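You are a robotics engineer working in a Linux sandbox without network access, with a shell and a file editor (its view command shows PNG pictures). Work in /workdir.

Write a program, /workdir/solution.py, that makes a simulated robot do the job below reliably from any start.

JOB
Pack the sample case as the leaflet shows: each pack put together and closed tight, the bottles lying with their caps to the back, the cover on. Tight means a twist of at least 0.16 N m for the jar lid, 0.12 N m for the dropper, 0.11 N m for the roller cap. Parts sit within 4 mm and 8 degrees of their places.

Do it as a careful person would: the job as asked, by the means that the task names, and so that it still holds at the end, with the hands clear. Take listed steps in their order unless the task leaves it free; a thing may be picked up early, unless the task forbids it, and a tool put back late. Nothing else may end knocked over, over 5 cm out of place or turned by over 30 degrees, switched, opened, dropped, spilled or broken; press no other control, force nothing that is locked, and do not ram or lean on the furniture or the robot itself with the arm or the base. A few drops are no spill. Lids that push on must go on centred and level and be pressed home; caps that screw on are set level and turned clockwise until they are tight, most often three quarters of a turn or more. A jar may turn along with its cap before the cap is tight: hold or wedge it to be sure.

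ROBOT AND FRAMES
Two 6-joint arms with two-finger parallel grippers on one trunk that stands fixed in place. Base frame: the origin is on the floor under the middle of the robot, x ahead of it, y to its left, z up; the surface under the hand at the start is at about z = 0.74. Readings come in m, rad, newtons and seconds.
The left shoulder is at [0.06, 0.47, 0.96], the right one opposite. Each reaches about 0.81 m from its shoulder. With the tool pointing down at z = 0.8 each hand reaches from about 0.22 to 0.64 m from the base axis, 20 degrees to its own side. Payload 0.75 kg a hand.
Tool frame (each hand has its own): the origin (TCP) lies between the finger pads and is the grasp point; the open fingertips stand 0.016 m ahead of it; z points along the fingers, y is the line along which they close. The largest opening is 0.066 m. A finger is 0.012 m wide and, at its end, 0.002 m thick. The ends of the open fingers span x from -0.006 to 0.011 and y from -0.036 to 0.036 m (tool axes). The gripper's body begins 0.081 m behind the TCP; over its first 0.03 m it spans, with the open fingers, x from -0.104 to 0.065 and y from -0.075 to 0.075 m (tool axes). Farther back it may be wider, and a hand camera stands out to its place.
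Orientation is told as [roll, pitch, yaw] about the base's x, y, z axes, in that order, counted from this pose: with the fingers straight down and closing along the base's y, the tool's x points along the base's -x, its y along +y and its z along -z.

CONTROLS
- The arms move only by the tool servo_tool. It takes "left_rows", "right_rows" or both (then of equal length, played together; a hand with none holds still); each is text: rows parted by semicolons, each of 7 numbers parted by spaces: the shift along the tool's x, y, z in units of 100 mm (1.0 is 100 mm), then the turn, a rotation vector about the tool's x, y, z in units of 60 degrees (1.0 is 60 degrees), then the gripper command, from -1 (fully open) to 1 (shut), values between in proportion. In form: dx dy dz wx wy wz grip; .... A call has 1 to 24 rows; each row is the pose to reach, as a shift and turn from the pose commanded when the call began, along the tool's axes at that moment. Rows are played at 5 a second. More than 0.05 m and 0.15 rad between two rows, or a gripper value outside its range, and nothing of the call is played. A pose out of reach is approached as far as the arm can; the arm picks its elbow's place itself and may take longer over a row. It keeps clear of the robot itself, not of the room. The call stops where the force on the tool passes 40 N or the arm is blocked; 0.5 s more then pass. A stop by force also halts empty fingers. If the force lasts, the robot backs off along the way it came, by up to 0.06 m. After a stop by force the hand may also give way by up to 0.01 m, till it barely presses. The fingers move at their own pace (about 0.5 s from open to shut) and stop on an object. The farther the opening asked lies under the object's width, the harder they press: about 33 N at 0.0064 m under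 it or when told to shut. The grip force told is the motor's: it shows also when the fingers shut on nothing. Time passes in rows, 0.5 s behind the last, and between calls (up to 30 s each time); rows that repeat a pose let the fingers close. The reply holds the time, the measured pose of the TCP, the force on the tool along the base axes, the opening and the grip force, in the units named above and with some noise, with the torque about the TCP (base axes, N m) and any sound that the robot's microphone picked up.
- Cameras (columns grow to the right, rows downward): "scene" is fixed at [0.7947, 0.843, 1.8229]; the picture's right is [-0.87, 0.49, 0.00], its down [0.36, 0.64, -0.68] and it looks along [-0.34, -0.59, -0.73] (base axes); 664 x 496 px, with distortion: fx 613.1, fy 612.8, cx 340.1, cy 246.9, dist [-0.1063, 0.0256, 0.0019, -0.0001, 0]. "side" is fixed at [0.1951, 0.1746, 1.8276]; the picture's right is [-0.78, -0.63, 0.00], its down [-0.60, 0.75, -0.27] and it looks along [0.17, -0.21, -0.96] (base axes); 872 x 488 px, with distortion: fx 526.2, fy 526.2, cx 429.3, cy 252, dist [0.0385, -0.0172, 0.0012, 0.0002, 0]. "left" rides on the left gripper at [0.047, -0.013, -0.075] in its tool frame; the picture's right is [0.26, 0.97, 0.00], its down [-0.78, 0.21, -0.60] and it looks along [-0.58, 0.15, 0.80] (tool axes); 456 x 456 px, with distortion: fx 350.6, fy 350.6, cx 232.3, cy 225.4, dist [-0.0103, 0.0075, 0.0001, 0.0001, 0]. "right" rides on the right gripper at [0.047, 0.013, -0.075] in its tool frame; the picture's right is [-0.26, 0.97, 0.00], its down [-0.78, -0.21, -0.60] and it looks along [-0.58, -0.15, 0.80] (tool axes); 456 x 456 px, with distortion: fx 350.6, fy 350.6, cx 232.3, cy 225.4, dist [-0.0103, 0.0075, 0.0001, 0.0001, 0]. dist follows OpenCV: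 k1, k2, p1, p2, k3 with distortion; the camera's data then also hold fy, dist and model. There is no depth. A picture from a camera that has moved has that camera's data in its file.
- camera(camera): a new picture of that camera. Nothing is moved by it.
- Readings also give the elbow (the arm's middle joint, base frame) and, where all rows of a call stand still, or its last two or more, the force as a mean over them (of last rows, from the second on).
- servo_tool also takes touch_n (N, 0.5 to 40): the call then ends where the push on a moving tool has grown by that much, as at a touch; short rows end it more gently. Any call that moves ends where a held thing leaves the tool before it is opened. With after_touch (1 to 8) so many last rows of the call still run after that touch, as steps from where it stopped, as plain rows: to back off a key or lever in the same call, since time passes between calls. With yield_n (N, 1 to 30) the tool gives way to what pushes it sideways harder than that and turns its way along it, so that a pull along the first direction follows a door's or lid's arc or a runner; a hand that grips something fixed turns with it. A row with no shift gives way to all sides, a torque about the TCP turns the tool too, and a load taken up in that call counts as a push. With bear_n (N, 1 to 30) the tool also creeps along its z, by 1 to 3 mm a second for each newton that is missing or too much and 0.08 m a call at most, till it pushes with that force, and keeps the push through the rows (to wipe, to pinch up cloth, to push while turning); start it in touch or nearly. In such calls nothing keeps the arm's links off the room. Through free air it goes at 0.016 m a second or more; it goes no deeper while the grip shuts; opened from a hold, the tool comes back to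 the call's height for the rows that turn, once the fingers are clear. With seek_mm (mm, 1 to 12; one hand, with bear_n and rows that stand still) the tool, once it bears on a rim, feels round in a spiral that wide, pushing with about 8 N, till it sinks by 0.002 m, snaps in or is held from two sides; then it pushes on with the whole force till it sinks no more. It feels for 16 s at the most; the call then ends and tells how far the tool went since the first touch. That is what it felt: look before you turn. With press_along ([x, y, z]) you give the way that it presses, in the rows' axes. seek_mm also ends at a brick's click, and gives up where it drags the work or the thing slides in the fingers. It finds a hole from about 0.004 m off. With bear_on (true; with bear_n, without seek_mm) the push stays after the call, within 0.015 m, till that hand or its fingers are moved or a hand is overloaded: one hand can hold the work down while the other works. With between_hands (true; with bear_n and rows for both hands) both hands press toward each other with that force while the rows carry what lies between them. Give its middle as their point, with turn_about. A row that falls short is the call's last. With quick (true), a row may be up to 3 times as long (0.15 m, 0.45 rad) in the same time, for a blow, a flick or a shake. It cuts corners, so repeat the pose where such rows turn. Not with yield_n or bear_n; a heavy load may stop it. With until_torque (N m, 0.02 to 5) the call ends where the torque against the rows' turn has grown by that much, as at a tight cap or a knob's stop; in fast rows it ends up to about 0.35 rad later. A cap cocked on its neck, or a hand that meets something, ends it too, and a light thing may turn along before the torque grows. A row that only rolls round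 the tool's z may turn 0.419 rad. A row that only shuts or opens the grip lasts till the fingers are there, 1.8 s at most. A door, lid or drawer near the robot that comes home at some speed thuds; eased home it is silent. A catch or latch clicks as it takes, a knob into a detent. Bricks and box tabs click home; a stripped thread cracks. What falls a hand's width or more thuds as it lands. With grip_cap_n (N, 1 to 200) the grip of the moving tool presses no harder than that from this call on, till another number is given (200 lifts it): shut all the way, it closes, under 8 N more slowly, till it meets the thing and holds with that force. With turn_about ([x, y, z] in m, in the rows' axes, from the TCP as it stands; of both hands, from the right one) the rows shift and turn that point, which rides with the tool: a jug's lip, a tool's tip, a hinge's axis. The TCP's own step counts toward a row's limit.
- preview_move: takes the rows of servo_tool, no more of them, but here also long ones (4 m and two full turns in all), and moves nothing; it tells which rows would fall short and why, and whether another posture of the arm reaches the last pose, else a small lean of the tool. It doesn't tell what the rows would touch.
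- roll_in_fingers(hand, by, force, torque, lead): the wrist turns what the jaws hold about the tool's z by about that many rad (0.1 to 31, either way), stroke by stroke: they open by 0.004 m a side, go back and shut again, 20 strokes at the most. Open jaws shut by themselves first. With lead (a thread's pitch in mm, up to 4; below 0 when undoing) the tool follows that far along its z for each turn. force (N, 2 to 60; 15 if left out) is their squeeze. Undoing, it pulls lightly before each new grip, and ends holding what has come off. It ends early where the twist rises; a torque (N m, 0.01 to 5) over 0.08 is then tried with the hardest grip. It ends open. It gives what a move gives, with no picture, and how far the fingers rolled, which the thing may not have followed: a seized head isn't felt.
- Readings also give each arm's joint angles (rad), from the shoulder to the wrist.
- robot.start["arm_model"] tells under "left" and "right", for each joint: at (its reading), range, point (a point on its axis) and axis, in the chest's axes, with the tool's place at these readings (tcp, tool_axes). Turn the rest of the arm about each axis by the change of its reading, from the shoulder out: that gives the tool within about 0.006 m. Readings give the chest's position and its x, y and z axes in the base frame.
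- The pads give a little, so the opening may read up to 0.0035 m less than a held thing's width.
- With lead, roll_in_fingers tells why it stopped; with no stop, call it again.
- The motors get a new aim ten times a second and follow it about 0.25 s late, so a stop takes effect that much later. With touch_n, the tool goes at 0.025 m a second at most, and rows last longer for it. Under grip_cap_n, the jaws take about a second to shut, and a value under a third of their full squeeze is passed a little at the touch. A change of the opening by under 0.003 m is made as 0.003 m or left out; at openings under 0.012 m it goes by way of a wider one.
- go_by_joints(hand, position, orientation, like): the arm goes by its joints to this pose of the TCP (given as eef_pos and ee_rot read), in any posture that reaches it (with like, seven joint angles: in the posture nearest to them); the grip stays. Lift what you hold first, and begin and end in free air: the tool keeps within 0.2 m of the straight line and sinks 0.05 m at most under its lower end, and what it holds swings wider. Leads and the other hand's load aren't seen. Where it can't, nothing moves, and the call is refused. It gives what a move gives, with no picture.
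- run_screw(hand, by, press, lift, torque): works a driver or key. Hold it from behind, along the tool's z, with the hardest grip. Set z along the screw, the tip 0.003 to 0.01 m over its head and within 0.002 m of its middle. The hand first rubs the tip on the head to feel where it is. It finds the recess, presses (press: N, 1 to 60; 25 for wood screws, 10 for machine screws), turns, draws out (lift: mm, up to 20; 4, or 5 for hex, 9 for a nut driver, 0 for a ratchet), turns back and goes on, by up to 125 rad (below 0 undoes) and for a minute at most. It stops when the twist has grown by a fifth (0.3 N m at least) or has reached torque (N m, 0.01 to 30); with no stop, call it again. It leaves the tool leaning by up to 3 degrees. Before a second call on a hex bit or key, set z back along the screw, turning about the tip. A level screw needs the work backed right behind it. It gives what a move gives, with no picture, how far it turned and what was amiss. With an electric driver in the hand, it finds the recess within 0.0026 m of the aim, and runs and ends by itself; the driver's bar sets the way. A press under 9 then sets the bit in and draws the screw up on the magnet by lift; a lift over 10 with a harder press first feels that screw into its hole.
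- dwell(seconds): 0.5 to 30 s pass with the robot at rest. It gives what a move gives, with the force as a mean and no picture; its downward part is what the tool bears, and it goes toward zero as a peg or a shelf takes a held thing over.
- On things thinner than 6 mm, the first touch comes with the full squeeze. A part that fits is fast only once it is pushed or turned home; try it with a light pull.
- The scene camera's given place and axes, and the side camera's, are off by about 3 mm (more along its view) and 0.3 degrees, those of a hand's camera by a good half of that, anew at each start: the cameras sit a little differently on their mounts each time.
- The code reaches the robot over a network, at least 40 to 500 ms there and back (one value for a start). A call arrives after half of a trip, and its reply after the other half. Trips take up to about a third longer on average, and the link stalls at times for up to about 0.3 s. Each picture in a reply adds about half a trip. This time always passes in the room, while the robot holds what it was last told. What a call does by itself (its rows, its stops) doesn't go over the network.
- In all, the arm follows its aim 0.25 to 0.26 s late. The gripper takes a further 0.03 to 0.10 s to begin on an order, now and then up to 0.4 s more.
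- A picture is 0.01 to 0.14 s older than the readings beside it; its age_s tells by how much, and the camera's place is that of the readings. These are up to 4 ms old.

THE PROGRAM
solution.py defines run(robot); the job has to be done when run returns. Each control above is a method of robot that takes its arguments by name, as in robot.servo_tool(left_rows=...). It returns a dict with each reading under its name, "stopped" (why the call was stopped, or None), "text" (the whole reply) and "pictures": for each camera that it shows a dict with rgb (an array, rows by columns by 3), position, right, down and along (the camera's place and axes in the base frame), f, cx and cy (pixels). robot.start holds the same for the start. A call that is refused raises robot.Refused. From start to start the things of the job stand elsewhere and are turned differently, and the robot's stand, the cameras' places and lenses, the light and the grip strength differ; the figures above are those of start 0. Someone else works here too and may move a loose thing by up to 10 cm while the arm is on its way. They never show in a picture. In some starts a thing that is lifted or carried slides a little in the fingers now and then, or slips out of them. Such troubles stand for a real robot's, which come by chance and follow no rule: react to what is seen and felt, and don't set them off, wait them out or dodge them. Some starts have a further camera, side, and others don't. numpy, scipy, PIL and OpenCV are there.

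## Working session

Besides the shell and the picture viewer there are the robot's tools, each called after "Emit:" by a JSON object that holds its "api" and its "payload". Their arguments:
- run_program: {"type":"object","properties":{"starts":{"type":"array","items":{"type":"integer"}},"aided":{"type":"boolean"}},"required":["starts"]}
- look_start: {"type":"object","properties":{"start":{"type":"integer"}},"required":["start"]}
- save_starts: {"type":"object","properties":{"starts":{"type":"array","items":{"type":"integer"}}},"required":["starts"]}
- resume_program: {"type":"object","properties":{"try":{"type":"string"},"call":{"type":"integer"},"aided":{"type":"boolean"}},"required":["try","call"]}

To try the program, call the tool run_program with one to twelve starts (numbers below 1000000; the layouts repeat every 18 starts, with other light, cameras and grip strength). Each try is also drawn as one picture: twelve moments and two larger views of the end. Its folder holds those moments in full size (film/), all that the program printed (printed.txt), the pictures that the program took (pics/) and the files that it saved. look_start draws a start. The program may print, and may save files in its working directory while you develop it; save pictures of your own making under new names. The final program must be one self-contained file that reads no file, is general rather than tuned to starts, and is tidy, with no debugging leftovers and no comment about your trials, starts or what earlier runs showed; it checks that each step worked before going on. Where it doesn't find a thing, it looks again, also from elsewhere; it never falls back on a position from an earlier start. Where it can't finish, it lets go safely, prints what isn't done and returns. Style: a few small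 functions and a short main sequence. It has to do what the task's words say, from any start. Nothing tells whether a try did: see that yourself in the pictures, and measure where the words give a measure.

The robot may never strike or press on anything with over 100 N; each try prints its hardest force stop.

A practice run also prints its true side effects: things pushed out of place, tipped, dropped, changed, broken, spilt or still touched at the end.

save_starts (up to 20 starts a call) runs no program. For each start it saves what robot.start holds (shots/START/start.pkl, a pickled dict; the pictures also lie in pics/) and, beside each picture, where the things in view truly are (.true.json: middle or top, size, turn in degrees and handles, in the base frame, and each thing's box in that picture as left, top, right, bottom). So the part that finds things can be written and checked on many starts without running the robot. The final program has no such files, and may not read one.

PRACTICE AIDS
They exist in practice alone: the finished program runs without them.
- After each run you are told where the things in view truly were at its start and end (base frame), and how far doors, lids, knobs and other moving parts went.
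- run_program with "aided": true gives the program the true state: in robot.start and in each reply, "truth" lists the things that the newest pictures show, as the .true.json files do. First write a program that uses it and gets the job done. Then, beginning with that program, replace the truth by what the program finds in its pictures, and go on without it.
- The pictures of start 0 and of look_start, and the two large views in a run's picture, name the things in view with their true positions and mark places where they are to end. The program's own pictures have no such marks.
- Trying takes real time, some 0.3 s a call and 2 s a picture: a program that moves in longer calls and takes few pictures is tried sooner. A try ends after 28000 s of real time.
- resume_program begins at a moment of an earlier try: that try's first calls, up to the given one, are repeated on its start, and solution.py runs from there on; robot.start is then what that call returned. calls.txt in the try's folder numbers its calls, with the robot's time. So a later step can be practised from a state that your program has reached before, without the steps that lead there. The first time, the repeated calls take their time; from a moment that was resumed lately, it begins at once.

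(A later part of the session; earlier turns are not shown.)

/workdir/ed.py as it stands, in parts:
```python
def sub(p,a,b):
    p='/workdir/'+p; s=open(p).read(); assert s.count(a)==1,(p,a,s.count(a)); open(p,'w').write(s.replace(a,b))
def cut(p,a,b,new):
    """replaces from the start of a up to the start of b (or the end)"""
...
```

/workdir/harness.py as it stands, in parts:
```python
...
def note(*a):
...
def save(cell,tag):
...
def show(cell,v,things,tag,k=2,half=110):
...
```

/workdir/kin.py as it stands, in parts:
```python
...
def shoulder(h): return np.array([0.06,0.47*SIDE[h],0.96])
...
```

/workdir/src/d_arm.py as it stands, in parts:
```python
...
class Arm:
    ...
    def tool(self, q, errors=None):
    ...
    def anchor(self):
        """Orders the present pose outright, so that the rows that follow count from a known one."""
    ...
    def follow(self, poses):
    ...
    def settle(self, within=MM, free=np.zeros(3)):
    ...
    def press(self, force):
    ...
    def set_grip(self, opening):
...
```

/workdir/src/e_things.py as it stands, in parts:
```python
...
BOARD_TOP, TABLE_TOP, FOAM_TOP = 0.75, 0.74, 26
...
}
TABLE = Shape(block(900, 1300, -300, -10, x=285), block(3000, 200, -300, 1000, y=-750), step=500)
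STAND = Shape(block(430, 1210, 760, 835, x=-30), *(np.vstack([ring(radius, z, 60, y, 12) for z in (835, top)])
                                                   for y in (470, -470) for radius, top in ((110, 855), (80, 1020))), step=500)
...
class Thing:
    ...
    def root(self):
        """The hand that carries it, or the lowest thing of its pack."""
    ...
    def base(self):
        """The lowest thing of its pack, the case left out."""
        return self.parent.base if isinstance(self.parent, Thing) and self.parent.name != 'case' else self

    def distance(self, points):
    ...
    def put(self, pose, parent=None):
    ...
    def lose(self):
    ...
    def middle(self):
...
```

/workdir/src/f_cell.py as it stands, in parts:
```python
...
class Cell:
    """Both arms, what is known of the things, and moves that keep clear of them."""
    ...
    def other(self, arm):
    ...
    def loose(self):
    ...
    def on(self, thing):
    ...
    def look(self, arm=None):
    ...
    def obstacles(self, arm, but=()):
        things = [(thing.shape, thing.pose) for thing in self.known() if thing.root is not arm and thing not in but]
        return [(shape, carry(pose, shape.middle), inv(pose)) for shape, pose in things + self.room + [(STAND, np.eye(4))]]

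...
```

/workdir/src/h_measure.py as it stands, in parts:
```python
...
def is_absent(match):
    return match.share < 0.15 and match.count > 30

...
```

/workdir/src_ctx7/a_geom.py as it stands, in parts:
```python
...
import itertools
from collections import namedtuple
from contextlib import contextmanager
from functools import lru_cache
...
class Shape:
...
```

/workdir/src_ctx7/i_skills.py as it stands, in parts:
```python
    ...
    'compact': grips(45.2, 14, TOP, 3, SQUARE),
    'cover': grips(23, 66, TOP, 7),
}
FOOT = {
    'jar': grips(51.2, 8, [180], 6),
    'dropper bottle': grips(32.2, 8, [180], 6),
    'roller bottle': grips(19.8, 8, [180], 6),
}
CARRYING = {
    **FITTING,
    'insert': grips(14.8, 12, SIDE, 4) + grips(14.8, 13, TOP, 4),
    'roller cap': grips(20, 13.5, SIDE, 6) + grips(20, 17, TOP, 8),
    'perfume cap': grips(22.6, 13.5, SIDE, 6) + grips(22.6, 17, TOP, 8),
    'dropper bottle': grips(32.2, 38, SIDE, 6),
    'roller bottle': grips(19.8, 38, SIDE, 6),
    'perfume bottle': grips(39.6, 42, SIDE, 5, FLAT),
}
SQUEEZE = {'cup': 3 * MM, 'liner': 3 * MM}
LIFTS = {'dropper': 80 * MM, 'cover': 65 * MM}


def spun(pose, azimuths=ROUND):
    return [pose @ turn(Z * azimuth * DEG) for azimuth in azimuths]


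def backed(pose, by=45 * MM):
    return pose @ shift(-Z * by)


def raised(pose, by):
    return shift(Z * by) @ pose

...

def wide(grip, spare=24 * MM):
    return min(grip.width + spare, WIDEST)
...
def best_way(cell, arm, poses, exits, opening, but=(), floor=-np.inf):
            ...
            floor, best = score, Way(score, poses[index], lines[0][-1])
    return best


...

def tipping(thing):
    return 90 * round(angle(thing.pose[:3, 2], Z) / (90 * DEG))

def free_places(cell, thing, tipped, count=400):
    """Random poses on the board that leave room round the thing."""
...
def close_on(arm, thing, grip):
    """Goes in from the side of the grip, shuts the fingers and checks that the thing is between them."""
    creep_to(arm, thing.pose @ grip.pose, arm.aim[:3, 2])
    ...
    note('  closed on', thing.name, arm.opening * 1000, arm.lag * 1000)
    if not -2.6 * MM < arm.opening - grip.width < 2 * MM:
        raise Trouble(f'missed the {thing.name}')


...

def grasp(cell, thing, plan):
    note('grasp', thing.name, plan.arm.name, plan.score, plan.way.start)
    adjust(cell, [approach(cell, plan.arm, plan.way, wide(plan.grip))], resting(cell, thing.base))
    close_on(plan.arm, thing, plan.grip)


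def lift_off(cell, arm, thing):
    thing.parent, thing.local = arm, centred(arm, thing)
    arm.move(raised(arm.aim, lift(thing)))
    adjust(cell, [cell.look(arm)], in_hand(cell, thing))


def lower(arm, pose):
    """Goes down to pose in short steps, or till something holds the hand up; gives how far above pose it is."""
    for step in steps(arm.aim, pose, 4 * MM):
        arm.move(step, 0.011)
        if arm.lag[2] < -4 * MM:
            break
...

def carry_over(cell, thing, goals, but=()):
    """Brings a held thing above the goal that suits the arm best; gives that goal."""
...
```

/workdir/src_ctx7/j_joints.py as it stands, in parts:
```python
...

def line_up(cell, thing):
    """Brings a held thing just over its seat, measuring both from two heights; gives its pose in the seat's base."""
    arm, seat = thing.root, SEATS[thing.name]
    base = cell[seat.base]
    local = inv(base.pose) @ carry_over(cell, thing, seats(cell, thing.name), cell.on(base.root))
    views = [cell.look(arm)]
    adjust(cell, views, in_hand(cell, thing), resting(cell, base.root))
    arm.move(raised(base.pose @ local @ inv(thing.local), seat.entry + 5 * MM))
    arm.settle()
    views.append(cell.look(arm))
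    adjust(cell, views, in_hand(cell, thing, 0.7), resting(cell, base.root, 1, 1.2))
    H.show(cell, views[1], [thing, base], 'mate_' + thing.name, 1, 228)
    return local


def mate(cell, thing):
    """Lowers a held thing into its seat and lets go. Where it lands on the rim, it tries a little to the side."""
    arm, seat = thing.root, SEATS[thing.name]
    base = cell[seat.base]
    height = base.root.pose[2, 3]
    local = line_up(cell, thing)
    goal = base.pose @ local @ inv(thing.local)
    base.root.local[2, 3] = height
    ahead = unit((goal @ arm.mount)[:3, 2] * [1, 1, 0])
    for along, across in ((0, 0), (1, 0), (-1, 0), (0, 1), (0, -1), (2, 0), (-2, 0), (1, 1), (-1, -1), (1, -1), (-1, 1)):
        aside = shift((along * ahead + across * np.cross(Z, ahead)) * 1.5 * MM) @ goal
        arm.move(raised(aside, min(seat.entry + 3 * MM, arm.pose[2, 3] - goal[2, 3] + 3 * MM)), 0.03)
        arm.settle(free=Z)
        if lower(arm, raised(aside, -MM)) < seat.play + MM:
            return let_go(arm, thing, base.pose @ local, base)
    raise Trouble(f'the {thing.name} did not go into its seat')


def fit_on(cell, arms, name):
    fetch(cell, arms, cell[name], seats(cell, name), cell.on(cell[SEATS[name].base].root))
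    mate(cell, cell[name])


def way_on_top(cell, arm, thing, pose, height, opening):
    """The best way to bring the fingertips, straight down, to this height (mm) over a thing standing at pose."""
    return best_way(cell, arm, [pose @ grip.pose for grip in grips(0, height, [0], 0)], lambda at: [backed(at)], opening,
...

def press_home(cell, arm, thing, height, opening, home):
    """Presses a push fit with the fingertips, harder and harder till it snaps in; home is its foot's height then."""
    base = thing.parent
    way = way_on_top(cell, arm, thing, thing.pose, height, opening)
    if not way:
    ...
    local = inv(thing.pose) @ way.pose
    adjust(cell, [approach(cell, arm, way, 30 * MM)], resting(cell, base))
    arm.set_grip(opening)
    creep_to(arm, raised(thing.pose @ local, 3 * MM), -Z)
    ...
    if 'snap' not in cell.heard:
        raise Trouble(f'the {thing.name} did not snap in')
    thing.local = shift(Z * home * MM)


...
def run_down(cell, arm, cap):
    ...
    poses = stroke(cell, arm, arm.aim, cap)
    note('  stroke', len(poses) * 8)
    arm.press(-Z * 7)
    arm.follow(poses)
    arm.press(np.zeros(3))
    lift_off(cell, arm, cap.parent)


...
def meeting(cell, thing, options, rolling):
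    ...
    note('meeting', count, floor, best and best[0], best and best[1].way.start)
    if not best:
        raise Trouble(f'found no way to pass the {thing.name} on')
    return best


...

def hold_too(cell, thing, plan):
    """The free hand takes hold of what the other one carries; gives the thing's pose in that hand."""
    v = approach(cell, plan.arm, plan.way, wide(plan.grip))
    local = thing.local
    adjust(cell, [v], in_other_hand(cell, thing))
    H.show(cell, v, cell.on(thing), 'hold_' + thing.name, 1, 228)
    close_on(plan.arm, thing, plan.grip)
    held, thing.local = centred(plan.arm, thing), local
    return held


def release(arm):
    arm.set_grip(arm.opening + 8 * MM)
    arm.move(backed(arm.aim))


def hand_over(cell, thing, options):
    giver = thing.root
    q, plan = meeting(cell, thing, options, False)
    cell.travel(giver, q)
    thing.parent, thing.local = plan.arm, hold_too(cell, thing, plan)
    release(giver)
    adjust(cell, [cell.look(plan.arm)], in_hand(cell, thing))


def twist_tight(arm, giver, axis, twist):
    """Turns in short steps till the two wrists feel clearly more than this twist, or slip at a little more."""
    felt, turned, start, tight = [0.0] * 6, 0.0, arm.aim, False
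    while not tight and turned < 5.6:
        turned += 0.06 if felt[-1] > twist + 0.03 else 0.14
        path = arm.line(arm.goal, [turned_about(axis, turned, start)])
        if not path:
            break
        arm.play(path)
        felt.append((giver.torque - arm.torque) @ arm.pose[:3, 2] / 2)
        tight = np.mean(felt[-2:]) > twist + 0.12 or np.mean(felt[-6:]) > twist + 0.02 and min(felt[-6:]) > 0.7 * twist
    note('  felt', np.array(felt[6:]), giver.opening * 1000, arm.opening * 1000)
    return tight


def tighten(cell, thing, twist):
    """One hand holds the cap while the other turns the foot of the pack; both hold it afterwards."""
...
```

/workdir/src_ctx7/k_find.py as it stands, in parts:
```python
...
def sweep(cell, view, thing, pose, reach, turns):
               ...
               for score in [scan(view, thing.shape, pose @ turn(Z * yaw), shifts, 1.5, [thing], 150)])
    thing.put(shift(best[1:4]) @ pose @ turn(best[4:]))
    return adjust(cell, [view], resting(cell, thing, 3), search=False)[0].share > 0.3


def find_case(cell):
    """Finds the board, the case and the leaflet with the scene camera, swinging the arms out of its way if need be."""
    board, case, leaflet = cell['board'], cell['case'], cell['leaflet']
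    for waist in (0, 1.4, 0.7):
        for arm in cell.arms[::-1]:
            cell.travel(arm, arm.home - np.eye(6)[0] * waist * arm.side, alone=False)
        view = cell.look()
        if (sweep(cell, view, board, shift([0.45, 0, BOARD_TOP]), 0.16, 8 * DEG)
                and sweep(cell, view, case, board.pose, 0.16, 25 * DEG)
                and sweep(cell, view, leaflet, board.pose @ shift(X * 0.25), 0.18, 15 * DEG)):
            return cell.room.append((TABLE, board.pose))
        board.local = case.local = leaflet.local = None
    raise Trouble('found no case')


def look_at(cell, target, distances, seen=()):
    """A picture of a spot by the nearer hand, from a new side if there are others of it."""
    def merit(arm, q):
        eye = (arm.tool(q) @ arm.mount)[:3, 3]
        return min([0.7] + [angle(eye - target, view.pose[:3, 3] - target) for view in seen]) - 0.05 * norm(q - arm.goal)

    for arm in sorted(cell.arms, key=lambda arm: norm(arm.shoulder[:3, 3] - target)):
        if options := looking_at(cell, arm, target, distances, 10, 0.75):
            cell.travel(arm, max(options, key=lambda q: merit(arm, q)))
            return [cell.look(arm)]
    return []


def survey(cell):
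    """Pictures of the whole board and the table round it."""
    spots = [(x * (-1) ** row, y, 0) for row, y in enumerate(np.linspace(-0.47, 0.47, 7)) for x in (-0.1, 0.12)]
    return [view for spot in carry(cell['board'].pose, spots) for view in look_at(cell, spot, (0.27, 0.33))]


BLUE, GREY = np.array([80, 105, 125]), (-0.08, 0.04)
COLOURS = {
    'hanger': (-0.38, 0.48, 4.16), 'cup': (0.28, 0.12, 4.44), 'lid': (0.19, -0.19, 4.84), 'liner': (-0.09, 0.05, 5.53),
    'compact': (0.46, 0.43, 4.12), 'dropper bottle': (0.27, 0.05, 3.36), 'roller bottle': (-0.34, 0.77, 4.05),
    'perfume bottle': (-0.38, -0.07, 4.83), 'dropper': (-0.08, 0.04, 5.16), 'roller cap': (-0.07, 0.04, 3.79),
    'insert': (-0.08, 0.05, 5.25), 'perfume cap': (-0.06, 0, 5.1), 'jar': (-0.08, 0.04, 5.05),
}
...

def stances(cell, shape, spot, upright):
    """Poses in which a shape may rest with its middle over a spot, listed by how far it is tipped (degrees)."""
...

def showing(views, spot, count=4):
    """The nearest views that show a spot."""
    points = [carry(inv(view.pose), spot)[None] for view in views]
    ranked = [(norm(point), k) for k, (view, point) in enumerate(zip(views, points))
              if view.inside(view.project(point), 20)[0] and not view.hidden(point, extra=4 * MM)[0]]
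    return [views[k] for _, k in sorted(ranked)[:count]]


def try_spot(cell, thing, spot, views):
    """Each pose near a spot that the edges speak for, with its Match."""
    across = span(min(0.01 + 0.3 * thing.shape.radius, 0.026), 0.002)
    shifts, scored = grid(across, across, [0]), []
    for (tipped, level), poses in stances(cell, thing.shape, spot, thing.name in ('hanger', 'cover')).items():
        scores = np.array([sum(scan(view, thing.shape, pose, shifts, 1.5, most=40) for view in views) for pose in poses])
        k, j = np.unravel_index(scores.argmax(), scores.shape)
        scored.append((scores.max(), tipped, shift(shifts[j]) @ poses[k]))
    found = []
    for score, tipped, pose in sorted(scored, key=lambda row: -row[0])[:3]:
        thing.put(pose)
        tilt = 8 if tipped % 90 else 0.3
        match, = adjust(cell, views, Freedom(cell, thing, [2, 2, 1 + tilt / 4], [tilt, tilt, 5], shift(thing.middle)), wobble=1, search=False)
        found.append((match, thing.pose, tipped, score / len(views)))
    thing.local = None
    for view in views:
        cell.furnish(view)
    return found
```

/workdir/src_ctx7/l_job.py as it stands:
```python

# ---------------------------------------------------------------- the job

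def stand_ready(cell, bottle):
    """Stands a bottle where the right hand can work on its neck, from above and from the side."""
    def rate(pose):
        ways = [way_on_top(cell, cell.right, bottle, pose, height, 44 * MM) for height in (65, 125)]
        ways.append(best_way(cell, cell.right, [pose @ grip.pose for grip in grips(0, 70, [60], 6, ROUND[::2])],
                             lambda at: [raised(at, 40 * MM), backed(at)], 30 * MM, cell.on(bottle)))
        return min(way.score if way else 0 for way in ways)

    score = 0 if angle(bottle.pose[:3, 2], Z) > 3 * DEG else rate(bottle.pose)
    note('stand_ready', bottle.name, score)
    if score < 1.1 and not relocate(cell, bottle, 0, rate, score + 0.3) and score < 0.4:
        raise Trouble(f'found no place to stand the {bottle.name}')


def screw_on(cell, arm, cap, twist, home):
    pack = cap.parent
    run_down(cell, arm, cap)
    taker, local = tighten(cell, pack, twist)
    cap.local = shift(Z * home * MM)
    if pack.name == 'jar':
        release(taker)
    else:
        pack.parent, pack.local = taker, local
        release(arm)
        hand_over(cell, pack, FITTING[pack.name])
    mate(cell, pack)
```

```bash
cd /workdir && cat > /tmp/e2.py <<'E'
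import sys; sys.path.insert(0,'/workdir')
from ed import *
sub('src/e_things.py','''        """The lowest thing of its pack, the case left out."""
        return self.parent.base if isinstance(self.parent, Thing) and self.parent.name != 'case' else self''',
'''        """The lowest thing of its pack, case and hanger left out."""
        return self.parent if isinstance(self.parent, Thing) and self.parent.name not in ('case', 'hanger') else self''')
sub('src/h_measure.py','match.count > 30','match.count > 20')
p='src/i_skills.py'
cut(p,'FOOT = {','SQUEEZE =','''FOOT = {
    'jar': grips(51.2, 8, [180], 6),
    'cup': grips(40, 8, BOTTOM, 6),
    'liner': grips(32.5, 3, BOTTOM, 2.5),
    'lid': grips(53.4, 4, BOTTOM, 4),
    'dropper': grips(23, 6, SIDE, 6),
    'insert': grips(10.6, 3, BOTTOM, 3),
    'roller cap': grips(20, 6, BOTTOM, 5),
    'perfume cap': grips(22.6, 6, BOTTOM, 5),
    'dropper bottle': grips(32.2, 8, [180], 6),
    'roller bottle': grips(19.8, 8, [180], 6),
    'perfume bottle': grips(39.6, 8, BOTTOM, 6, FLAT),
    'compact': grips(45.2, 4, BOTTOM, 3, SQUARE),
    'cover': [],
}
CARRYING = {
    **FITTING,
    'jar': FITTING['jar'] + grips(51.2, 13, SIDE, 6),
    'cup': FITTING['cup'] + grips(40.4, 12, SIDE, 6),
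    'dropper': FITTING['dropper'] + grips(23, 8.5, SIDE, 6),
    'insert': grips(14.8, 12, SIDE, 4) + grips(14.8, 13, TOP, 4),
    'roller cap': grips(20, 13.5, SIDE, 6) + grips(20, 17, TOP, 8),
    'perfume cap': grips(22.6, 13.5, SIDE, 6) + grips(22.6, 17, TOP, 8),
    'dropper bottle': grips(32.2, 38, SIDE + (140, 40), 6),
    'roller bottle': grips(19.8, 38, SIDE + (140, 40, 30), 6),
    'perfume bottle': grips(39.6, 42, SIDE + (140, 40), 5, FLAT) + grips(39.6, 54, TOP, 6, FLAT) + grips(39.6, 18, (130, 140, 150), 5, FLAT),
}
''')
sub(p,"'cover': grips(23, 66, TOP, 7),","'cover': grips(23, 66, TOP + (40, 50), 7),")
sub(p,'def wide(grip, spare=24 * MM):','def wide(grip, spare=16 * MM):')
sub(p,'''def spun(pose''','''def grips_on(cell, thing, table):
    """A thing's grips in one of these tables; once the lid is on, the jar is taken by that."""
    lid = cell['lid']
    if lid.parent is thing and table is not FOOT:
        return [grip._replace(pose=lid.local @ grip.pose) for grip in table['lid']]
    return table[thing.name]


def spun(pose''')
cut(p,'def tipping(','def free_places','''def rests(thing):
    """How far a thing may be tipped (degrees) when it is set down, the nearest to its present stance first."""
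    width, _, height = np.ptp(thing.shape.corners, axis=0)
    options = [90] if thing.name in ('dropper', 'insert') else [0, 180] if width > height else [0, 90]
    return sorted(options, key=lambda tipped: abs(tipped * DEG - angle(thing.pose[:3, 2], Z)))


def alike(thing, pose):
    """The poses in which a thing fills the same room."""
    return spun(pose, ROUND if thing.shape.round and abs(pose[2, 2]) < 0.5 else FLAT)


''')
cut(p,'def grasp(','def lower(','''def grasp(cell, thing, plan):
    note('grasp', thing.name, plan.arm.name, plan.score, plan.way.start)
    base, view = thing.base, approach(cell, plan.arm, plan.way, wide(plan.grip))
    confirm(base, *adjust(cell, [view], resting(cell, base)))
    H.check(cell, base)
    if not close_on(plan.arm, thing, plan.grip):
        base.lose()
        raise Trouble(f'missed the {thing.name}')


def lift_off(cell, arm, thing):
    thing.parent, thing.local = arm, centred(arm, thing)
    arm.move(raised(arm.aim, lift(thing)))
    measure_held(cell, cell.look(arm), thing)


''')
sub(p,'''shuts the fingers and checks that the thing is between them."""''','''shuts the fingers and tells if the thing is between them."""''')
sub(p,'''    if not -2.6 * MM < arm.opening - grip.width < 2 * MM:
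        raise Trouble(f'missed the {thing.name}')
''','''    return arm.holding and -2.6 * MM < arm.opening - grip.width < 2 * MM
''')
cut(p,'def carry_over(',None,'''def present_grip(thing):
    return Grip(inv(thing.local), thing.root.opening, 0)


def carry_over(cell, thing, goals, but=()):
    """Brings a held thing above the goal that suits the arm best; gives that goal and a picture from there."""
    arm = thing.root
    way = way_down(cell, arm, thing, present_grip(thing), goals, but)
    if not way:
        raise Trouble(f'found no way to set the {thing.name} down')
    cell.travel(arm, way.start)
    goal, view = way.pose @ thing.local, cell.look(arm)
    measure_held(cell, view, thing)
    return goal, view


def set_down(cell, thing, goals):
    arm, (goal, _) = thing.root, carry_over(cell, thing, goals)
    arm.move(raised(goal @ inv(thing.local), 6 * MM))
    arm.settle()
    lower(arm, raised(goal @ inv(thing.local), -1.5 * MM))
    let_go(arm, thing, goal)


def let_go(arm, thing, pose, parent=None, rise=0.0):
    arm.move(raised(arm.aim, rise - arm.lag[2]))
    thing.put(pose, parent)
    release(arm, 30 * MM)


def release(arm, back=45 * MM):
    arm.set_grip(arm.opening + 8 * MM)
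    arm.move(backed(arm.aim, back))


def empty_hands(cell, but=None):
    """Sets whatever the hands hold down at a free place."""
    for arm in cell.arms:
        if (thing := cell.held(arm)) not in (None, but):
            for tipped in rests(thing):
                goals = [goal for pose in free_places(cell, thing, tipped, 150) for goal in alike(thing, pose)]
                if way_down(cell, arm, thing, present_grip(thing), goals):
                    set_down(cell, thing, goals)
                    break
            else:
                raise Trouble(f'found no place for the {thing.name}')


def relocate(cell, thing, tipped, rate, floor):
    """Sets a thing down at a free place, if one rates above floor and an arm can take it there."""
    empty_hands(cell)
    plans, best = holds(cell, cell.arms, thing, grips_on(cell, thing, CARRYING), thing.pose), None
    for pose in free_places(cell, thing, tipped):
        if floor > min(1.6, plans[0].score - 0.1 if plans else 0):
            break
        plan = plan_move(cell, thing, plans, alike(thing, pose), floor=floor)
        score = plan and min(plan.score, rate(pose))
        if plan and score > floor:
            best, floor = (plan, pose), score + 0.05
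    note('relocate', thing.name, floor, best and best[1][:3, 3])
    if best:
        grasp(cell, thing, best[0])
        lift_off(cell, best[0].arm, thing)
        set_down(cell, thing, alike(thing, best[1]))
    return bool(best)


def make_room(cell, thing):
    """Moves the nearest loose part away from a thing that is hemmed in."""
    parts = [part for part in cell.loose() if part is not thing and part.name in CARRYING and part.distance(thing.middle) < 0.08]
    return any(relocate(cell, part, rests(part)[0], lambda pose: 1.7 * (norm(pose[:3, 3] - thing.middle) > 0.14), 0.3)
               for part in sorted(parts, key=lambda part: part.distance(thing.middle)))
''')

p='src/j_joints.py'
cut(p,'def line_up(','def way_on_top(','''def line_up(cell, thing):
    """Brings a held thing just over its seat, measuring both from two heights; gives its pose in the seat's base."""
    arm, seat = thing.root, SEATS[thing.name]
    base = cell[seat.base]
    goal, view = carry_over(cell, thing, seats(cell, thing.name), cell.on(base.root))
    local = inv(base.pose) @ goal
    confirm(base.root, *adjust(cell, [view], resting(cell, base.root)))
    arm.move(raised(base.pose @ local @ inv(thing.local), seat.entry + 5 * MM))
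    arm.settle()
    views = [view, cell.look(arm)]
    held = thing.local
    measure_held(cell, views[1], thing)
    if norm(small_step(held, thing.local) / np.repeat([1.5 * MM, 3 * DEG], 3)) > 1:
        del views[0]
    adjust(cell, views, in_hand(cell, thing, 0.7), resting(cell, base.root, 1, 1.2 if len(views) > 1 else 0.1))
    H.show(cell, views[-1], [thing, base], 'mate_' + thing.name, 1, 228)
    H.check(cell, thing, base)
    return local


def mate(cell, thing):
    """Lowers a held thing into its seat and lets go. Where it lands on the rim, it tries a little to the side."""
    arm, seat = thing.root, SEATS[thing.name]
    base = cell[seat.base]
    height = base.root.pose[2, 3]
    local = line_up(cell, thing)
    goal = base.pose @ local @ inv(thing.local)
    base.root.local[2, 3] = height
    ahead = unit((goal @ arm.mount)[:3, 2] * [1, 1, 0])
    for along, across in ((0, 0), (1, 0), (-1, 0), (0, 1), (0, -1), (2, 0), (-2, 0), (1, 1), (-1, -1), (1, -1), (-1, 1)):
        aside = shift((along * ahead + across * np.cross(Z, ahead)) * 1.5 * MM) @ goal
        arm.move(raised(aside, min(seat.entry + 3 * MM, arm.pose[2, 3] - goal[2, 3] + 3 * MM)), 0.03)
        arm.settle(free=Z)
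        if lower(arm, raised(aside, -MM)) < seat.play + MM:
            let_go(arm, thing, base.pose @ local, base, 1.5 * MM * ('bottle' in thing.name))
            return check_seat(cell, arm, thing)
    raise Trouble(f'the {thing.name} did not go into its seat')


def check_seat(cell, arm, thing):
    local = thing.local
    view = cell.look(arm)
    match, = adjust(cell, [view], Freedom(cell, thing, [1.5, 1.5, 1.5], [0.3, 0.3, 0.3], shift(thing.middle)))
    thing.local = local
    H.show(cell, view, [thing], 'seated_' + thing.name, 1, 228)
    H.check(cell, thing)


''')
sub(p,"    adjust(cell, [approach(cell, arm, way, 30 * MM)], resting(cell, base))\n","    view = approach(cell, arm, way, 30 * MM)\n    confirm(base, *adjust(cell, [view], resting(cell, base)))\n")
cut(p,'def press_home(','    way = way_on_top','''def press_in(cell, arm, thing, height, opening):
    """Presses a push fit with the fingertips, harder and harder till it snaps in."""
    base = thing.parent
''')
sub(p,"""did not snap in')
    thing.local = shift(Z * home * MM)
""","""did not snap in')
""")
sub(p,"""    note('  stroke', len(poses) * 8)
    arm.press(-Z * 7)
    arm.follow(poses)
""","""    arm.press(-Z * 7)
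    z0 = arm.pose[2, 3]
    arm.follow(poses)
    note('  stroke', len(poses) * 8, (arm.pose[2, 3] - z0) * 1000, arm.torque[2])
""")
sub(p,"""    if not best:
        raise Trouble(f'found no way to pass the {thing.name} on')
    return best
""","""    return best
""")
cut(p,'def hold_too(','def twist_tight(','''def hold_too(cell, thing, plan):
    """The free hand takes hold of what the other one carries; gives the thing's pose in that hand, or None if it misses."""
    view, local = approach(cell, plan.arm, plan.way, wide(plan.grip)), thing.local
    adjust(cell, [view], in_other_hand(cell, thing))
    H.show(cell, view, cell.on(thing), 'hold_' + thing.name, 1, 228)
    try:
        return centred(plan.arm, thing) if close_on(plan.arm, thing, plan.grip) else None
    finally:
        thing.local = local if thing.known else None


def hand_over(cell, thing, options):
    """Passes a thing to the other hand, if that can take one of these grips."""
    giver, (q, plan) = thing.root, options and meeting(cell, thing, options, False) or (None, None)
    if plan:
        cell.travel(giver, q)
        measure_held(cell, cell.look(giver), thing)
        if (local := hold_too(cell, thing, plan)) is None:
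            raise Trouble(f'missed the {thing.name} in the other hand')
        thing.parent, thing.local = plan.arm, local
        release(giver)
        measure_held(cell, cell.look(plan.arm), thing)
    return bool(plan)


def regrip(cell, thing, goals, but):
    """Passes a thing from hand to hand till it is held so that it can be set at one of the goals."""
    for _ in range(3):
        taker = cell.other(thing.root)
        fitting = [grip for grip in grips_on(cell, thing, FITTING) if way_down(cell, taker, thing, grip, goals, [*but, thing.root], 0.7)]
        if hand_over(cell, thing, fitting):
            return
        if not hand_over(cell, thing, FOOT[thing.name]) and not hand_over(cell, thing, grips_on(cell, thing, CARRYING)):
            break
    raise Trouble(f'found no way to pass the {thing.name} on')


''')
cut(p,'def tighten(',None,'''def tighten(cell, cap, twist):
    """One hand holds the cap while the other turns the foot of the pack; gives the pack's pose in that one."""
    pack, giver = cap.parent, cap.root
    q, plan = meeting(cell, pack, FOOT[pack.name], True) or (None, None)
    if not plan:
        raise Trouble(f'found no way to hold the {pack.name} in both hands')
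    cell.travel(giver, q)
    measure_held(cell, cell.look(giver), pack)
    for _ in range(4):
        if (local := hold_too(cell, pack, plan)) is None:
            if not plan.arm.holding:
                cap.put(cap.pose, giver)
                pack.lose()
            raise Trouble(f'missed the {pack.name} under its cap')
        if twist_tight(plan.arm, giver, plan.arm.aim @ local, twist):
            return local
        release(plan.arm)
    raise Trouble(f'the {cap.name} did not get tight')
''')

p='src/k_find.py'
cut(p,'def find_case(','BLUE, GREY','''def find_case(cell):
    """Finds the board, the case and the leaflet with the scene camera, swinging the arms out of its way if need be."""
    board, case, leaflet = cell['board'], cell['case'], cell['leaflet']
    for waist in (0, 1.4, 0.7):
        for arm in cell.arms[::-1]:
            cell.travel(arm, arm.home - np.eye(6)[0] * waist * arm.side, alone=False)
        view = cell.look()
        if ((board.known or sweep(cell, view, board, shift([0.45, 0, BOARD_TOP]), 0.16, 8 * DEG))
                and sweep(cell, view, case, board.pose, 0.16, 25 * DEG)
                and (leaflet.known or sweep(cell, view, leaflet, board.pose @ shift(X * 0.25), 0.18, 15 * DEG))):
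            return
    raise Trouble('found no case')


def look_at(cell, target, distances, merit=lambda towards_eye: 0):
    """A picture of a spot by the nearer hand that can take one, from the side that has the most merit."""
    def worth(arm, q):
        return merit(unit((arm.tool(q) @ arm.mount)[:3, 3] - target)) - 0.05 * norm(q - arm.goal)

    for arm in sorted(cell.arms, key=lambda arm: norm(arm.shoulder[:3, 3] - target)):
        cell.park(cell.other(arm))
        cell.rise(arm)
        with cell.wary(0.062):
            if options := looking_at(cell, arm, target, distances, 25):
                arm.grip = arm.grip if cell.held(arm) else WIDEST
                cell.travel(arm, max(options, key=lambda q: worth(arm, q)))
                return [cell.look(arm)]
    return []


def from_above(towards_eye):
    return -max(angle(towards_eye, Z), 0.45)


def look_closely(cell, target):
    """Two close pictures of a spot from different sides."""
    views = look_at(cell, target, (0.16, 0.21), from_above)
    return views + [other for view in views for other in look_at(
        cell, target, (0.16, 0.21), lambda towards_eye: min(0.8, angle(towards_eye, view.pose[:3, 3] - target)))]


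def survey(cell):
    """Pictures of the whole board and the table round it."""
    spots = [(x * (-1) ** row, y, 0) for row, y in enumerate(np.linspace(-0.5, 0.5, 8)) for x in (-0.1, 0.12)]
    return [view for spot in carry(cell['board'].pose, spots) for view in look_at(cell, spot, (0.27, 0.33), from_above)]


''')
sub(p,'''    thing.put(shift(best[1:4]) @ pose @ turn(best[4:]))
    return adjust(cell, [view], resting(cell, thing, 3), search=False)[0].share > 0.3
''','''    thing.put(shift(best[1:4]) @ pose @ turn(best[4:]))
    if adjust(cell, [view], resting(cell, thing, 3), search=False)[0].share < 0.3:
        thing.lose()
    return thing.known
''')
cut(p,'def stances(','def showing(','''def whole(cell, thing):
    """The shape of a thing with all that is on it."""
    parts = [piece + Z * part.local[2, 3] / MM for part in cell.on(thing) if part is not thing for piece in part.shape.pieces]
    return Shape(*thing.shape.pieces, *parts, step=3) if parts else thing.shape


def stances(cell, name, shape, spot):
    """Poses in which a shape may rest with its middle over a spot, listed by how far it is tipped (degrees)."""
    levels = np.unique(ground(cell, spot + ring(shape.radius + 5 * MM, 0, count=8)))
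    width, _, height = np.ptp(shape.corners, axis=0)
    if name in ('hanger', 'cover'):
        options = [0] + [1] * (len(levels) > 1)
    else:
        options = [90] + [0] * (name != 'dropper') + [180] * ('bottle' not in name and name != 'dropper')
        options += [] if len(levels) == 1 and name not in ('insert', 'dropper') else [15, 30] if width > height else [75, 105]
    found = {}
    for tipped in options:
        lever = shape.radius * (np.sin(tipped * DEG) if shape.round else 1)
        yaws = np.linspace(0, 2 * np.pi, int(2 * np.pi * lever / min(0.006, shape.radius / 4)) + 1, endpoint=False)
        for level in levels:
            found[tipped, level] = [screw([*spot[:2], level, 0, 0, yaw]) @ stance(shape, tipped)
                                    for yaw in yaws if 1 < tipped < 180 or yaw < np.pi]
    return found


''')
cut(p,'def showing(',None,'''def showing(views, spot, count=4):
    """The nearest views that show a spot."""
    points = [carry(inv(view.pose), spot)[None] for view in views]
    ranked = [(norm(point), k) for k, (view, point) in enumerate(zip(views, points))
              if view.inside(view.project(point), 20)[0] and not view.hidden(point, extra=4 * MM)[0]]
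    return [views[k] for _, k in sorted(ranked)[:count]]


Guess = namedtuple('Guess', 'evidence pose parent', defaults=[None])


def best_guess(guesses):
    return max(guesses, key=lambda guess: guess.evidence, default=Guess(0, None))


def weigh(cell, thing, guess, views, tilt):
    """Fits a guess to the pictures and gives it their evidence; the thing stays unknown."""
    thing.put(guess.pose, guess.parent)
    freedom = Freedom(cell, thing, [2, 2, 0.3 + tilt / 3], [tilt, tilt, 5], shift(thing.middle))
    match, = adjust(cell, views, freedom, wobble=1, search=False)
    pose, thing.parent, thing.local = thing.pose, None, None
    for view in views:
        cell.furnish(view)
    return Guess(match.evidence * guess.evidence, pose, guess.parent)


def guess_near(cell, thing, spot, views):
    """The pose near a spot that the edges speak for most."""
    shape = whole(cell, thing)
    views = showing(views, spot * [1, 1, 0] + Z * (ground(cell, spot) + min(np.ptp(shape.corners, axis=0)) * (0.5 + 0.7 * (thing.name == 'cover'))))
    across = span(min(0.01 + 0.3 * shape.radius, 0.026), 0.002)
    shifts, scored = grid(across, across, [0]), []
    for (tipped, level), poses in stances(cell, thing.name, shape, spot).items() if views else ():
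        scores = np.array([sum(scan(view, shape, pose, shifts, 1.5, most=40) for view in views) for pose in poses])
        k, j = np.unravel_index(scores.argmax(), scores.shape)
        scored.append((scores.max(), tipped, shift(shifts[j]) @ poses[k]))
    return best_guess(weigh(cell, thing, Guess({0: 1, 90: 1, 180: 0.8}.get(tipped, 0.9), pose), views, 8 if tipped % 90 else 0.1)
                      for _, tipped, pose in sorted(scored, key=lambda row: -row[0])[:3])


def guess_seated(cell, thing, views):
    """A guess that a lost thing is in its seat, if it was near that."""
    guesses = [Guess(1, cell['hanger'].pose @ HANGING, cell['hanger'])] if thing.name == 'dropper' and cell['hanger'].known else []
    if thing.name in SEATS and (base := cell[SEATS[thing.name].base]).known:
        guesses.append(Guess(1, seats(cell, thing.name)[0], base))
    near = [guess for guess in guesses if thing.last is not None and norm((guess.pose - thing.last)[:2, 3]) < 0.06]
    return best_guess(guess._replace(evidence=weigh(cell, thing, guess, look_closely(cell, guess.pose[:3, 3]), 1).evidence)
                      for guess in near)


def openness(view, thing, end):
    """How much the end of a cap at this height looks like a hole with a rim, and how well it shows."""
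    seen = thing.seen(view) @ shift(Z * end * MM)
    facing = unit(seen[:3, 3]) @ seen[:3, 2] * (1 if end == 0 else -1)
    rim = ring(8.3, 0, count=24)
    clear = view.agreement((rim * MM, np.cross(rim, Z)), np.array([seen]), 1.0)[0] / len(rim)
    inside = sample(view.rgb, view.project(carry(seen, ring(4, 0, count=12) * MM))).mean()
    edge = sample(view.rgb, view.project(carry(seen, ring(thing.shape.corners[:, 0].max() / MM - 1, 0, count=12) * MM))).mean()
    return facing, clear, inside, edge


def turn_right_way(cell, thing):
    """Turns a cap end for end if the pictures show its hole at the top."""
    axis, views = thing.pose[:3, 2], []
    for way in (axis, -axis) if abs(axis[2]) < 0.5 else (Z,):
        views += look_at(cell, thing.middle, (0.16, 0.2), lambda towards_eye: -angle(towards_eye, way + 0.8 * Z))
    adjust(cell, views, resting(cell, thing), wobble=1)
    for k, view in enumerate(views):
        note('  ends', thing.name, *(np.array(openness(view, thing, end)) for end in (0, 27)))
        H.show(cell, view, [thing], f'ends_{thing.name}{k}', 3, 50)


def find(cell, thing, views, enough):
    """Puts a thing where the views and closer looks show it, if there is enough evidence."""
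    guesses = [guess_near(cell, thing, spot, views) for spot in likely_spots(cell, thing, views)]
    best = guess_seated(cell, thing, views)
    for guess in sorted(guesses, key=lambda guess: -guess.evidence)[:3]:
        if guess.evidence > max(0.4, 0.4 * best.evidence):
            thing.put(guess.pose)
            spot = thing.middle
            views += look_closely(cell, spot)
            thing.local = None
            for view in views:
                cell.furnish(view)
            best = best_guess([best, guess_near(cell, thing, spot, views)])
    note('found', thing.name, np.array([guess.evidence for guess in guesses]), best.evidence)
    if best.evidence > enough:
        thing.put(best.pose, best.parent)
        if thing.name.endswith(' cap') and not best.parent:
            turn_right_way(cell, thing)
        H.check(cell, thing)
    return thing.known


def search(cell, thing):
    """Looks for a lost thing round where it was, and then all over the table."""
    if thing.name == 'case':
        return find_case(cell)
    spots = [] if thing.last is None else carry(thing.last, thing.shape.middle) * [1, 1, 0] + ring(0.06, BOARD_TOP, count=5)
    views = [view for spot in spots for view in look_at(cell, spot, (0.25, 0.3), from_above)]
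    for enough in (3.5, 3, 2.2):
        if views and find(cell, thing, views, enough):
            return
        views += survey(cell) if enough > 2.2 else []
    raise Trouble(f'cannot find the {thing.name}')


def review(cell, *things):
    """Looks whether the loose things round these are still where they were."""
    due = [other for other in cell.loose() if any(other.distance(thing.middle) < 0.22 for thing in things)]
    while due:
        first = min(due, key=lambda thing: thing.middle[1])
        spot = np.mean([thing.middle for thing in due if norm(thing.middle - first.middle) < 0.16], axis=0)
        for view in look_at(cell, spot, (0.27, 0.31), from_above):
            for thing in [thing for thing in due if view.inside(view.project(carry(thing.seen(view), thing.shape.middle)), 40)]:
                local = thing.local
                match, = adjust(cell, [view], resting(cell, thing))
                thing.local = local
                if match.count > 20:
                    due.remove(thing)
                    confirm(thing, match)
        due = [thing for thing in due if thing is not first]
''')
sub('src/e_things.py',"TABLE = Shape(","HANGING = shift(Z * 64.5 * MM)\nTABLE = Shape(")
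sub('src/f_cell.py',"""        return [(shape, carry(pose, shape.middle), inv(pose)) for shape, pose in things + self.room + [(STAND, np.eye(4))]]""",
"""        things += [(STAND, np.eye(4)), *self.room] + ([(TABLE, self['board'].pose)] if self['board'].known else [])
        return [(shape, carry(pose, shape.middle), inv(pose)) for shape, pose in things]""")

open('/workdir/src/l_job.py','w').write('''

# ---------------------------------------------------------------- the job

SEARCH_ORDER = ['hanger', 'cup', 'compact', 'dropper bottle', 'roller bottle', 'perfume bottle', 'liner', 'lid', 'roller cap',
                'cover', 'insert', 'perfume cap', 'jar']
TWIST = {'lid': 0.16, 'dropper': 0.12, 'roller cap': 0.11}
PRESS = {'insert': (16, 10.5 * MM), 'perfume cap': (27, 8 * MM)}
HOME = {'lid': 22.5, 'dropper': 62, 'roller cap': 52, 'insert': 55, 'perfume cap': 60.5}


def stand_ready(cell, bottle):
    """Stands a bottle where the right hand can work on its neck, from above and from the side."""
    def rate(pose):
        ways = [way_on_top(cell, cell.right, bottle, pose, height, 44 * MM) for height in (65, 125)]
        ways.append(best_way(cell, cell.right, [pose @ grip.pose for grip in grips(0, 70, [60], 6, ROUND[::2])],
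                             lambda at: [raised(at, 40 * MM), backed(at)], 30 * MM, cell.on(bottle)))
        return min(way.score if way else 0 for way in ways)

    for _ in range(3):
        upright = angle(bottle.pose[:3, 2], Z) < 3 * DEG and bottle.pose[2, 3] < BOARD_TOP + 5 * MM
        score = rate(bottle.pose) if upright else 0
        note('stand_ready', bottle.name, score)
        if score > 1.1 or relocate(cell, bottle, 0, rate, score + 0.3) or score > 0.4:
            return
        if not relocate(cell, bottle, 90, lambda pose: 1.7 - 5 * norm(pose[:2, 3] - [0.42, -0.25]), 0.3) and not make_room(cell, bottle):
            break
    raise Trouble(f'found no place to stand the {bottle.name}')


def fetch(cell, arms, thing, goals, but):
    """Takes a thing so that it can be set at one of the goals; first shifts it or its neighbours if need be."""
    def plan_from(pose):
        return plan_move(cell, thing, holds(cell, arms, thing, grips_on(cell, thing, FITTING), pose), goals, but)

    def score_from(pose):
        return getattr(plan_from(pose), 'score', 0)

    for tipped in [tipped for tipped in rests(thing) if tipped < 180 and thing.parent is None]:
        if (score := score_from(thing.pose)) < 0.7:
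            relocate(cell, thing, tipped, score_from, score + 0.3)
    for _ in range(3):
        direct = plan_from(thing.pose)
        if plans := [direct] if direct else holds(cell, cell.arms, thing, grips_on(cell, thing, CARRYING) + FOOT[thing.name], thing.pose):
            grasp(cell, thing, plans[0])
            lift_off(cell, plans[0].arm, thing)
            return direct or regrip(cell, thing, goals, but)
        if not make_room(cell, thing):
            break
    raise Trouble(f'found no way to take the {thing.name}')


def put_in(cell, thing):
    base = cell[SEATS[thing.name].base]
    empty_hands(cell, but=thing)
    if thing.root not in cell.arms:
        review(cell, thing, base)
    if 'bottle' in base.name:
        stand_ready(cell, base)
    goals, but = seats(cell, thing.name), cell.on(base.root)
    if thing.root not in cell.arms:
        fetch(cell, [cell.right] if 'bottle' in base.name else cell.arms, thing, goals, but)
    elif not way_down(cell, thing.root, thing, present_grip(thing), goals, but):
        regrip(cell, thing, goals, but)
    mate(cell, thing)


def press_home(cell, thing):
    empty_hands(cell)
    stand_ready(cell, thing.parent)
    press_in(cell, cell.right, thing, *PRESS[thing.name])
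    thing.local, thing.tight = shift(Z * HOME[thing.name] * MM), True


def screw_tight(cell, cap):
    pack = cap.parent
    arm = cell.left if pack.name == 'jar' else cell.right
    empty_hands(cell)
    if pack.name != 'jar':
        stand_ready(cell, pack)
    run_down(cell, arm, cap)
    local = tighten(cell, cap, TWIST[cap.name])
    cap.local, cap.tight = shift(Z * HOME[cap.name] * MM), True
    if pack.name != 'jar':
        pack.parent, pack.local = cell.other(arm), local
    release(cell.other(pack.root))


JOB = [
    (put_in, 'jar'), (put_in, 'cup'), (put_in, 'liner'), (put_in, 'lid'), (screw_tight, 'lid'),
    (put_in, 'dropper'), (screw_tight, 'dropper'), (put_in, 'dropper bottle'),
    (put_in, 'insert'), (press_home, 'insert'), (put_in, 'roller cap'), (screw_tight, 'roller cap'), (put_in, 'roller bottle'),
    (put_in, 'perfume cap'), (press_home, 'perfume cap'), (put_in, 'perfume bottle'),
    (put_in, 'compact'), (put_in, 'cover'),
]


def steps_left(cell):
    return [(action, name) for action, name in JOB
            if not (cell[name].parent is cell[SEATS[name].base] if action is put_in else cell[name].tight)]


def get_ready(cell):
    """Finds the case, calibrates the arms on it and finds the parts."""
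    views = []
    with cell.wary(0.112):
        for arm in cell.arms:
            arm.anchor()
        find_case(cell)
        for arm in cell.arms:
            views += calibrate(cell, arm)
        views += survey(cell)
    for view in views:
        cell.furnish(view)
    for arm in cell.arms:
        balance(cell, arm, [view for view in views if view.arm is arm])
    H.save(cell, 'surveyed')
    cell['dropper'].parent, cell['dropper'].local = cell['hanger'], HANGING
    for name in SEARCH_ORDER:
        find(cell, cell[name], views, 3)


def back_off(cell):
    """After trouble: opens the empty hands and takes both hands clear of what they may touch."""
    for arm in sorted(cell.arms, key=lambda arm: bool(cell.held(arm))):
        arm.push = np.zeros(3)
        with suppress(Trouble):
            if thing := cell.held(arm):
                if arm.pose[2, 3] < BOARD_TOP + 0.14:
                    arm.move(raised(arm.aim, lift(thing)), 0.05)
            elif arm.holding or arm.pose[2, 3] < BOARD_TOP + 0.12 or cell.clearance(arm, [arm.q]) < 10 * MM:
                release(arm)
        with suppress(Trouble):
            arm.anchor()


def work(cell):
    """Does the steps in their order; after trouble it finds what has gone astray and goes on from how things stand."""
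    failures = Counter()
    while left := steps_left(cell):
        action, name = step = left[0]
        try:
            for thing in cell.things.values():
                if thing.local is None:
                    search(cell, thing)
            if steps_left(cell)[:1] == [step]:
                H.save(cell, f'{action.__name__}_{name}'.replace(' ', '_'))
                if failures[step] % 3 == 2:
                    empty_hands(cell)
                action(cell, cell[name])
        except Trouble as trouble:
            note('TROUBLE', trouble)
            failures[step] += 1
            back_off(cell)
            if failures[step] > 6:
                raise


def run(robot):
    cell = Cell(robot)
    try:
        get_ready(cell)
        work(cell)
    except Trouble as trouble:
        print(f'Stopped: {trouble}. Not done:', ', '.join(f'{action.__name__} ({name})' for action, name in steps_left(cell)))
        with suppress(Trouble):
            empty_hands(cell)
    for arm in cell.arms:
        with suppress(Trouble):
            cell.park(arm)
''')
sub('src/a_geom.py','from collections import namedtuple\nfrom contextlib import contextmanager','from collections import Counter, namedtuple\nfrom contextlib import contextmanager, suppress')
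E
python3 /tmp/e2.py && python3 -c "import harness"
```

```text
(no output)
```

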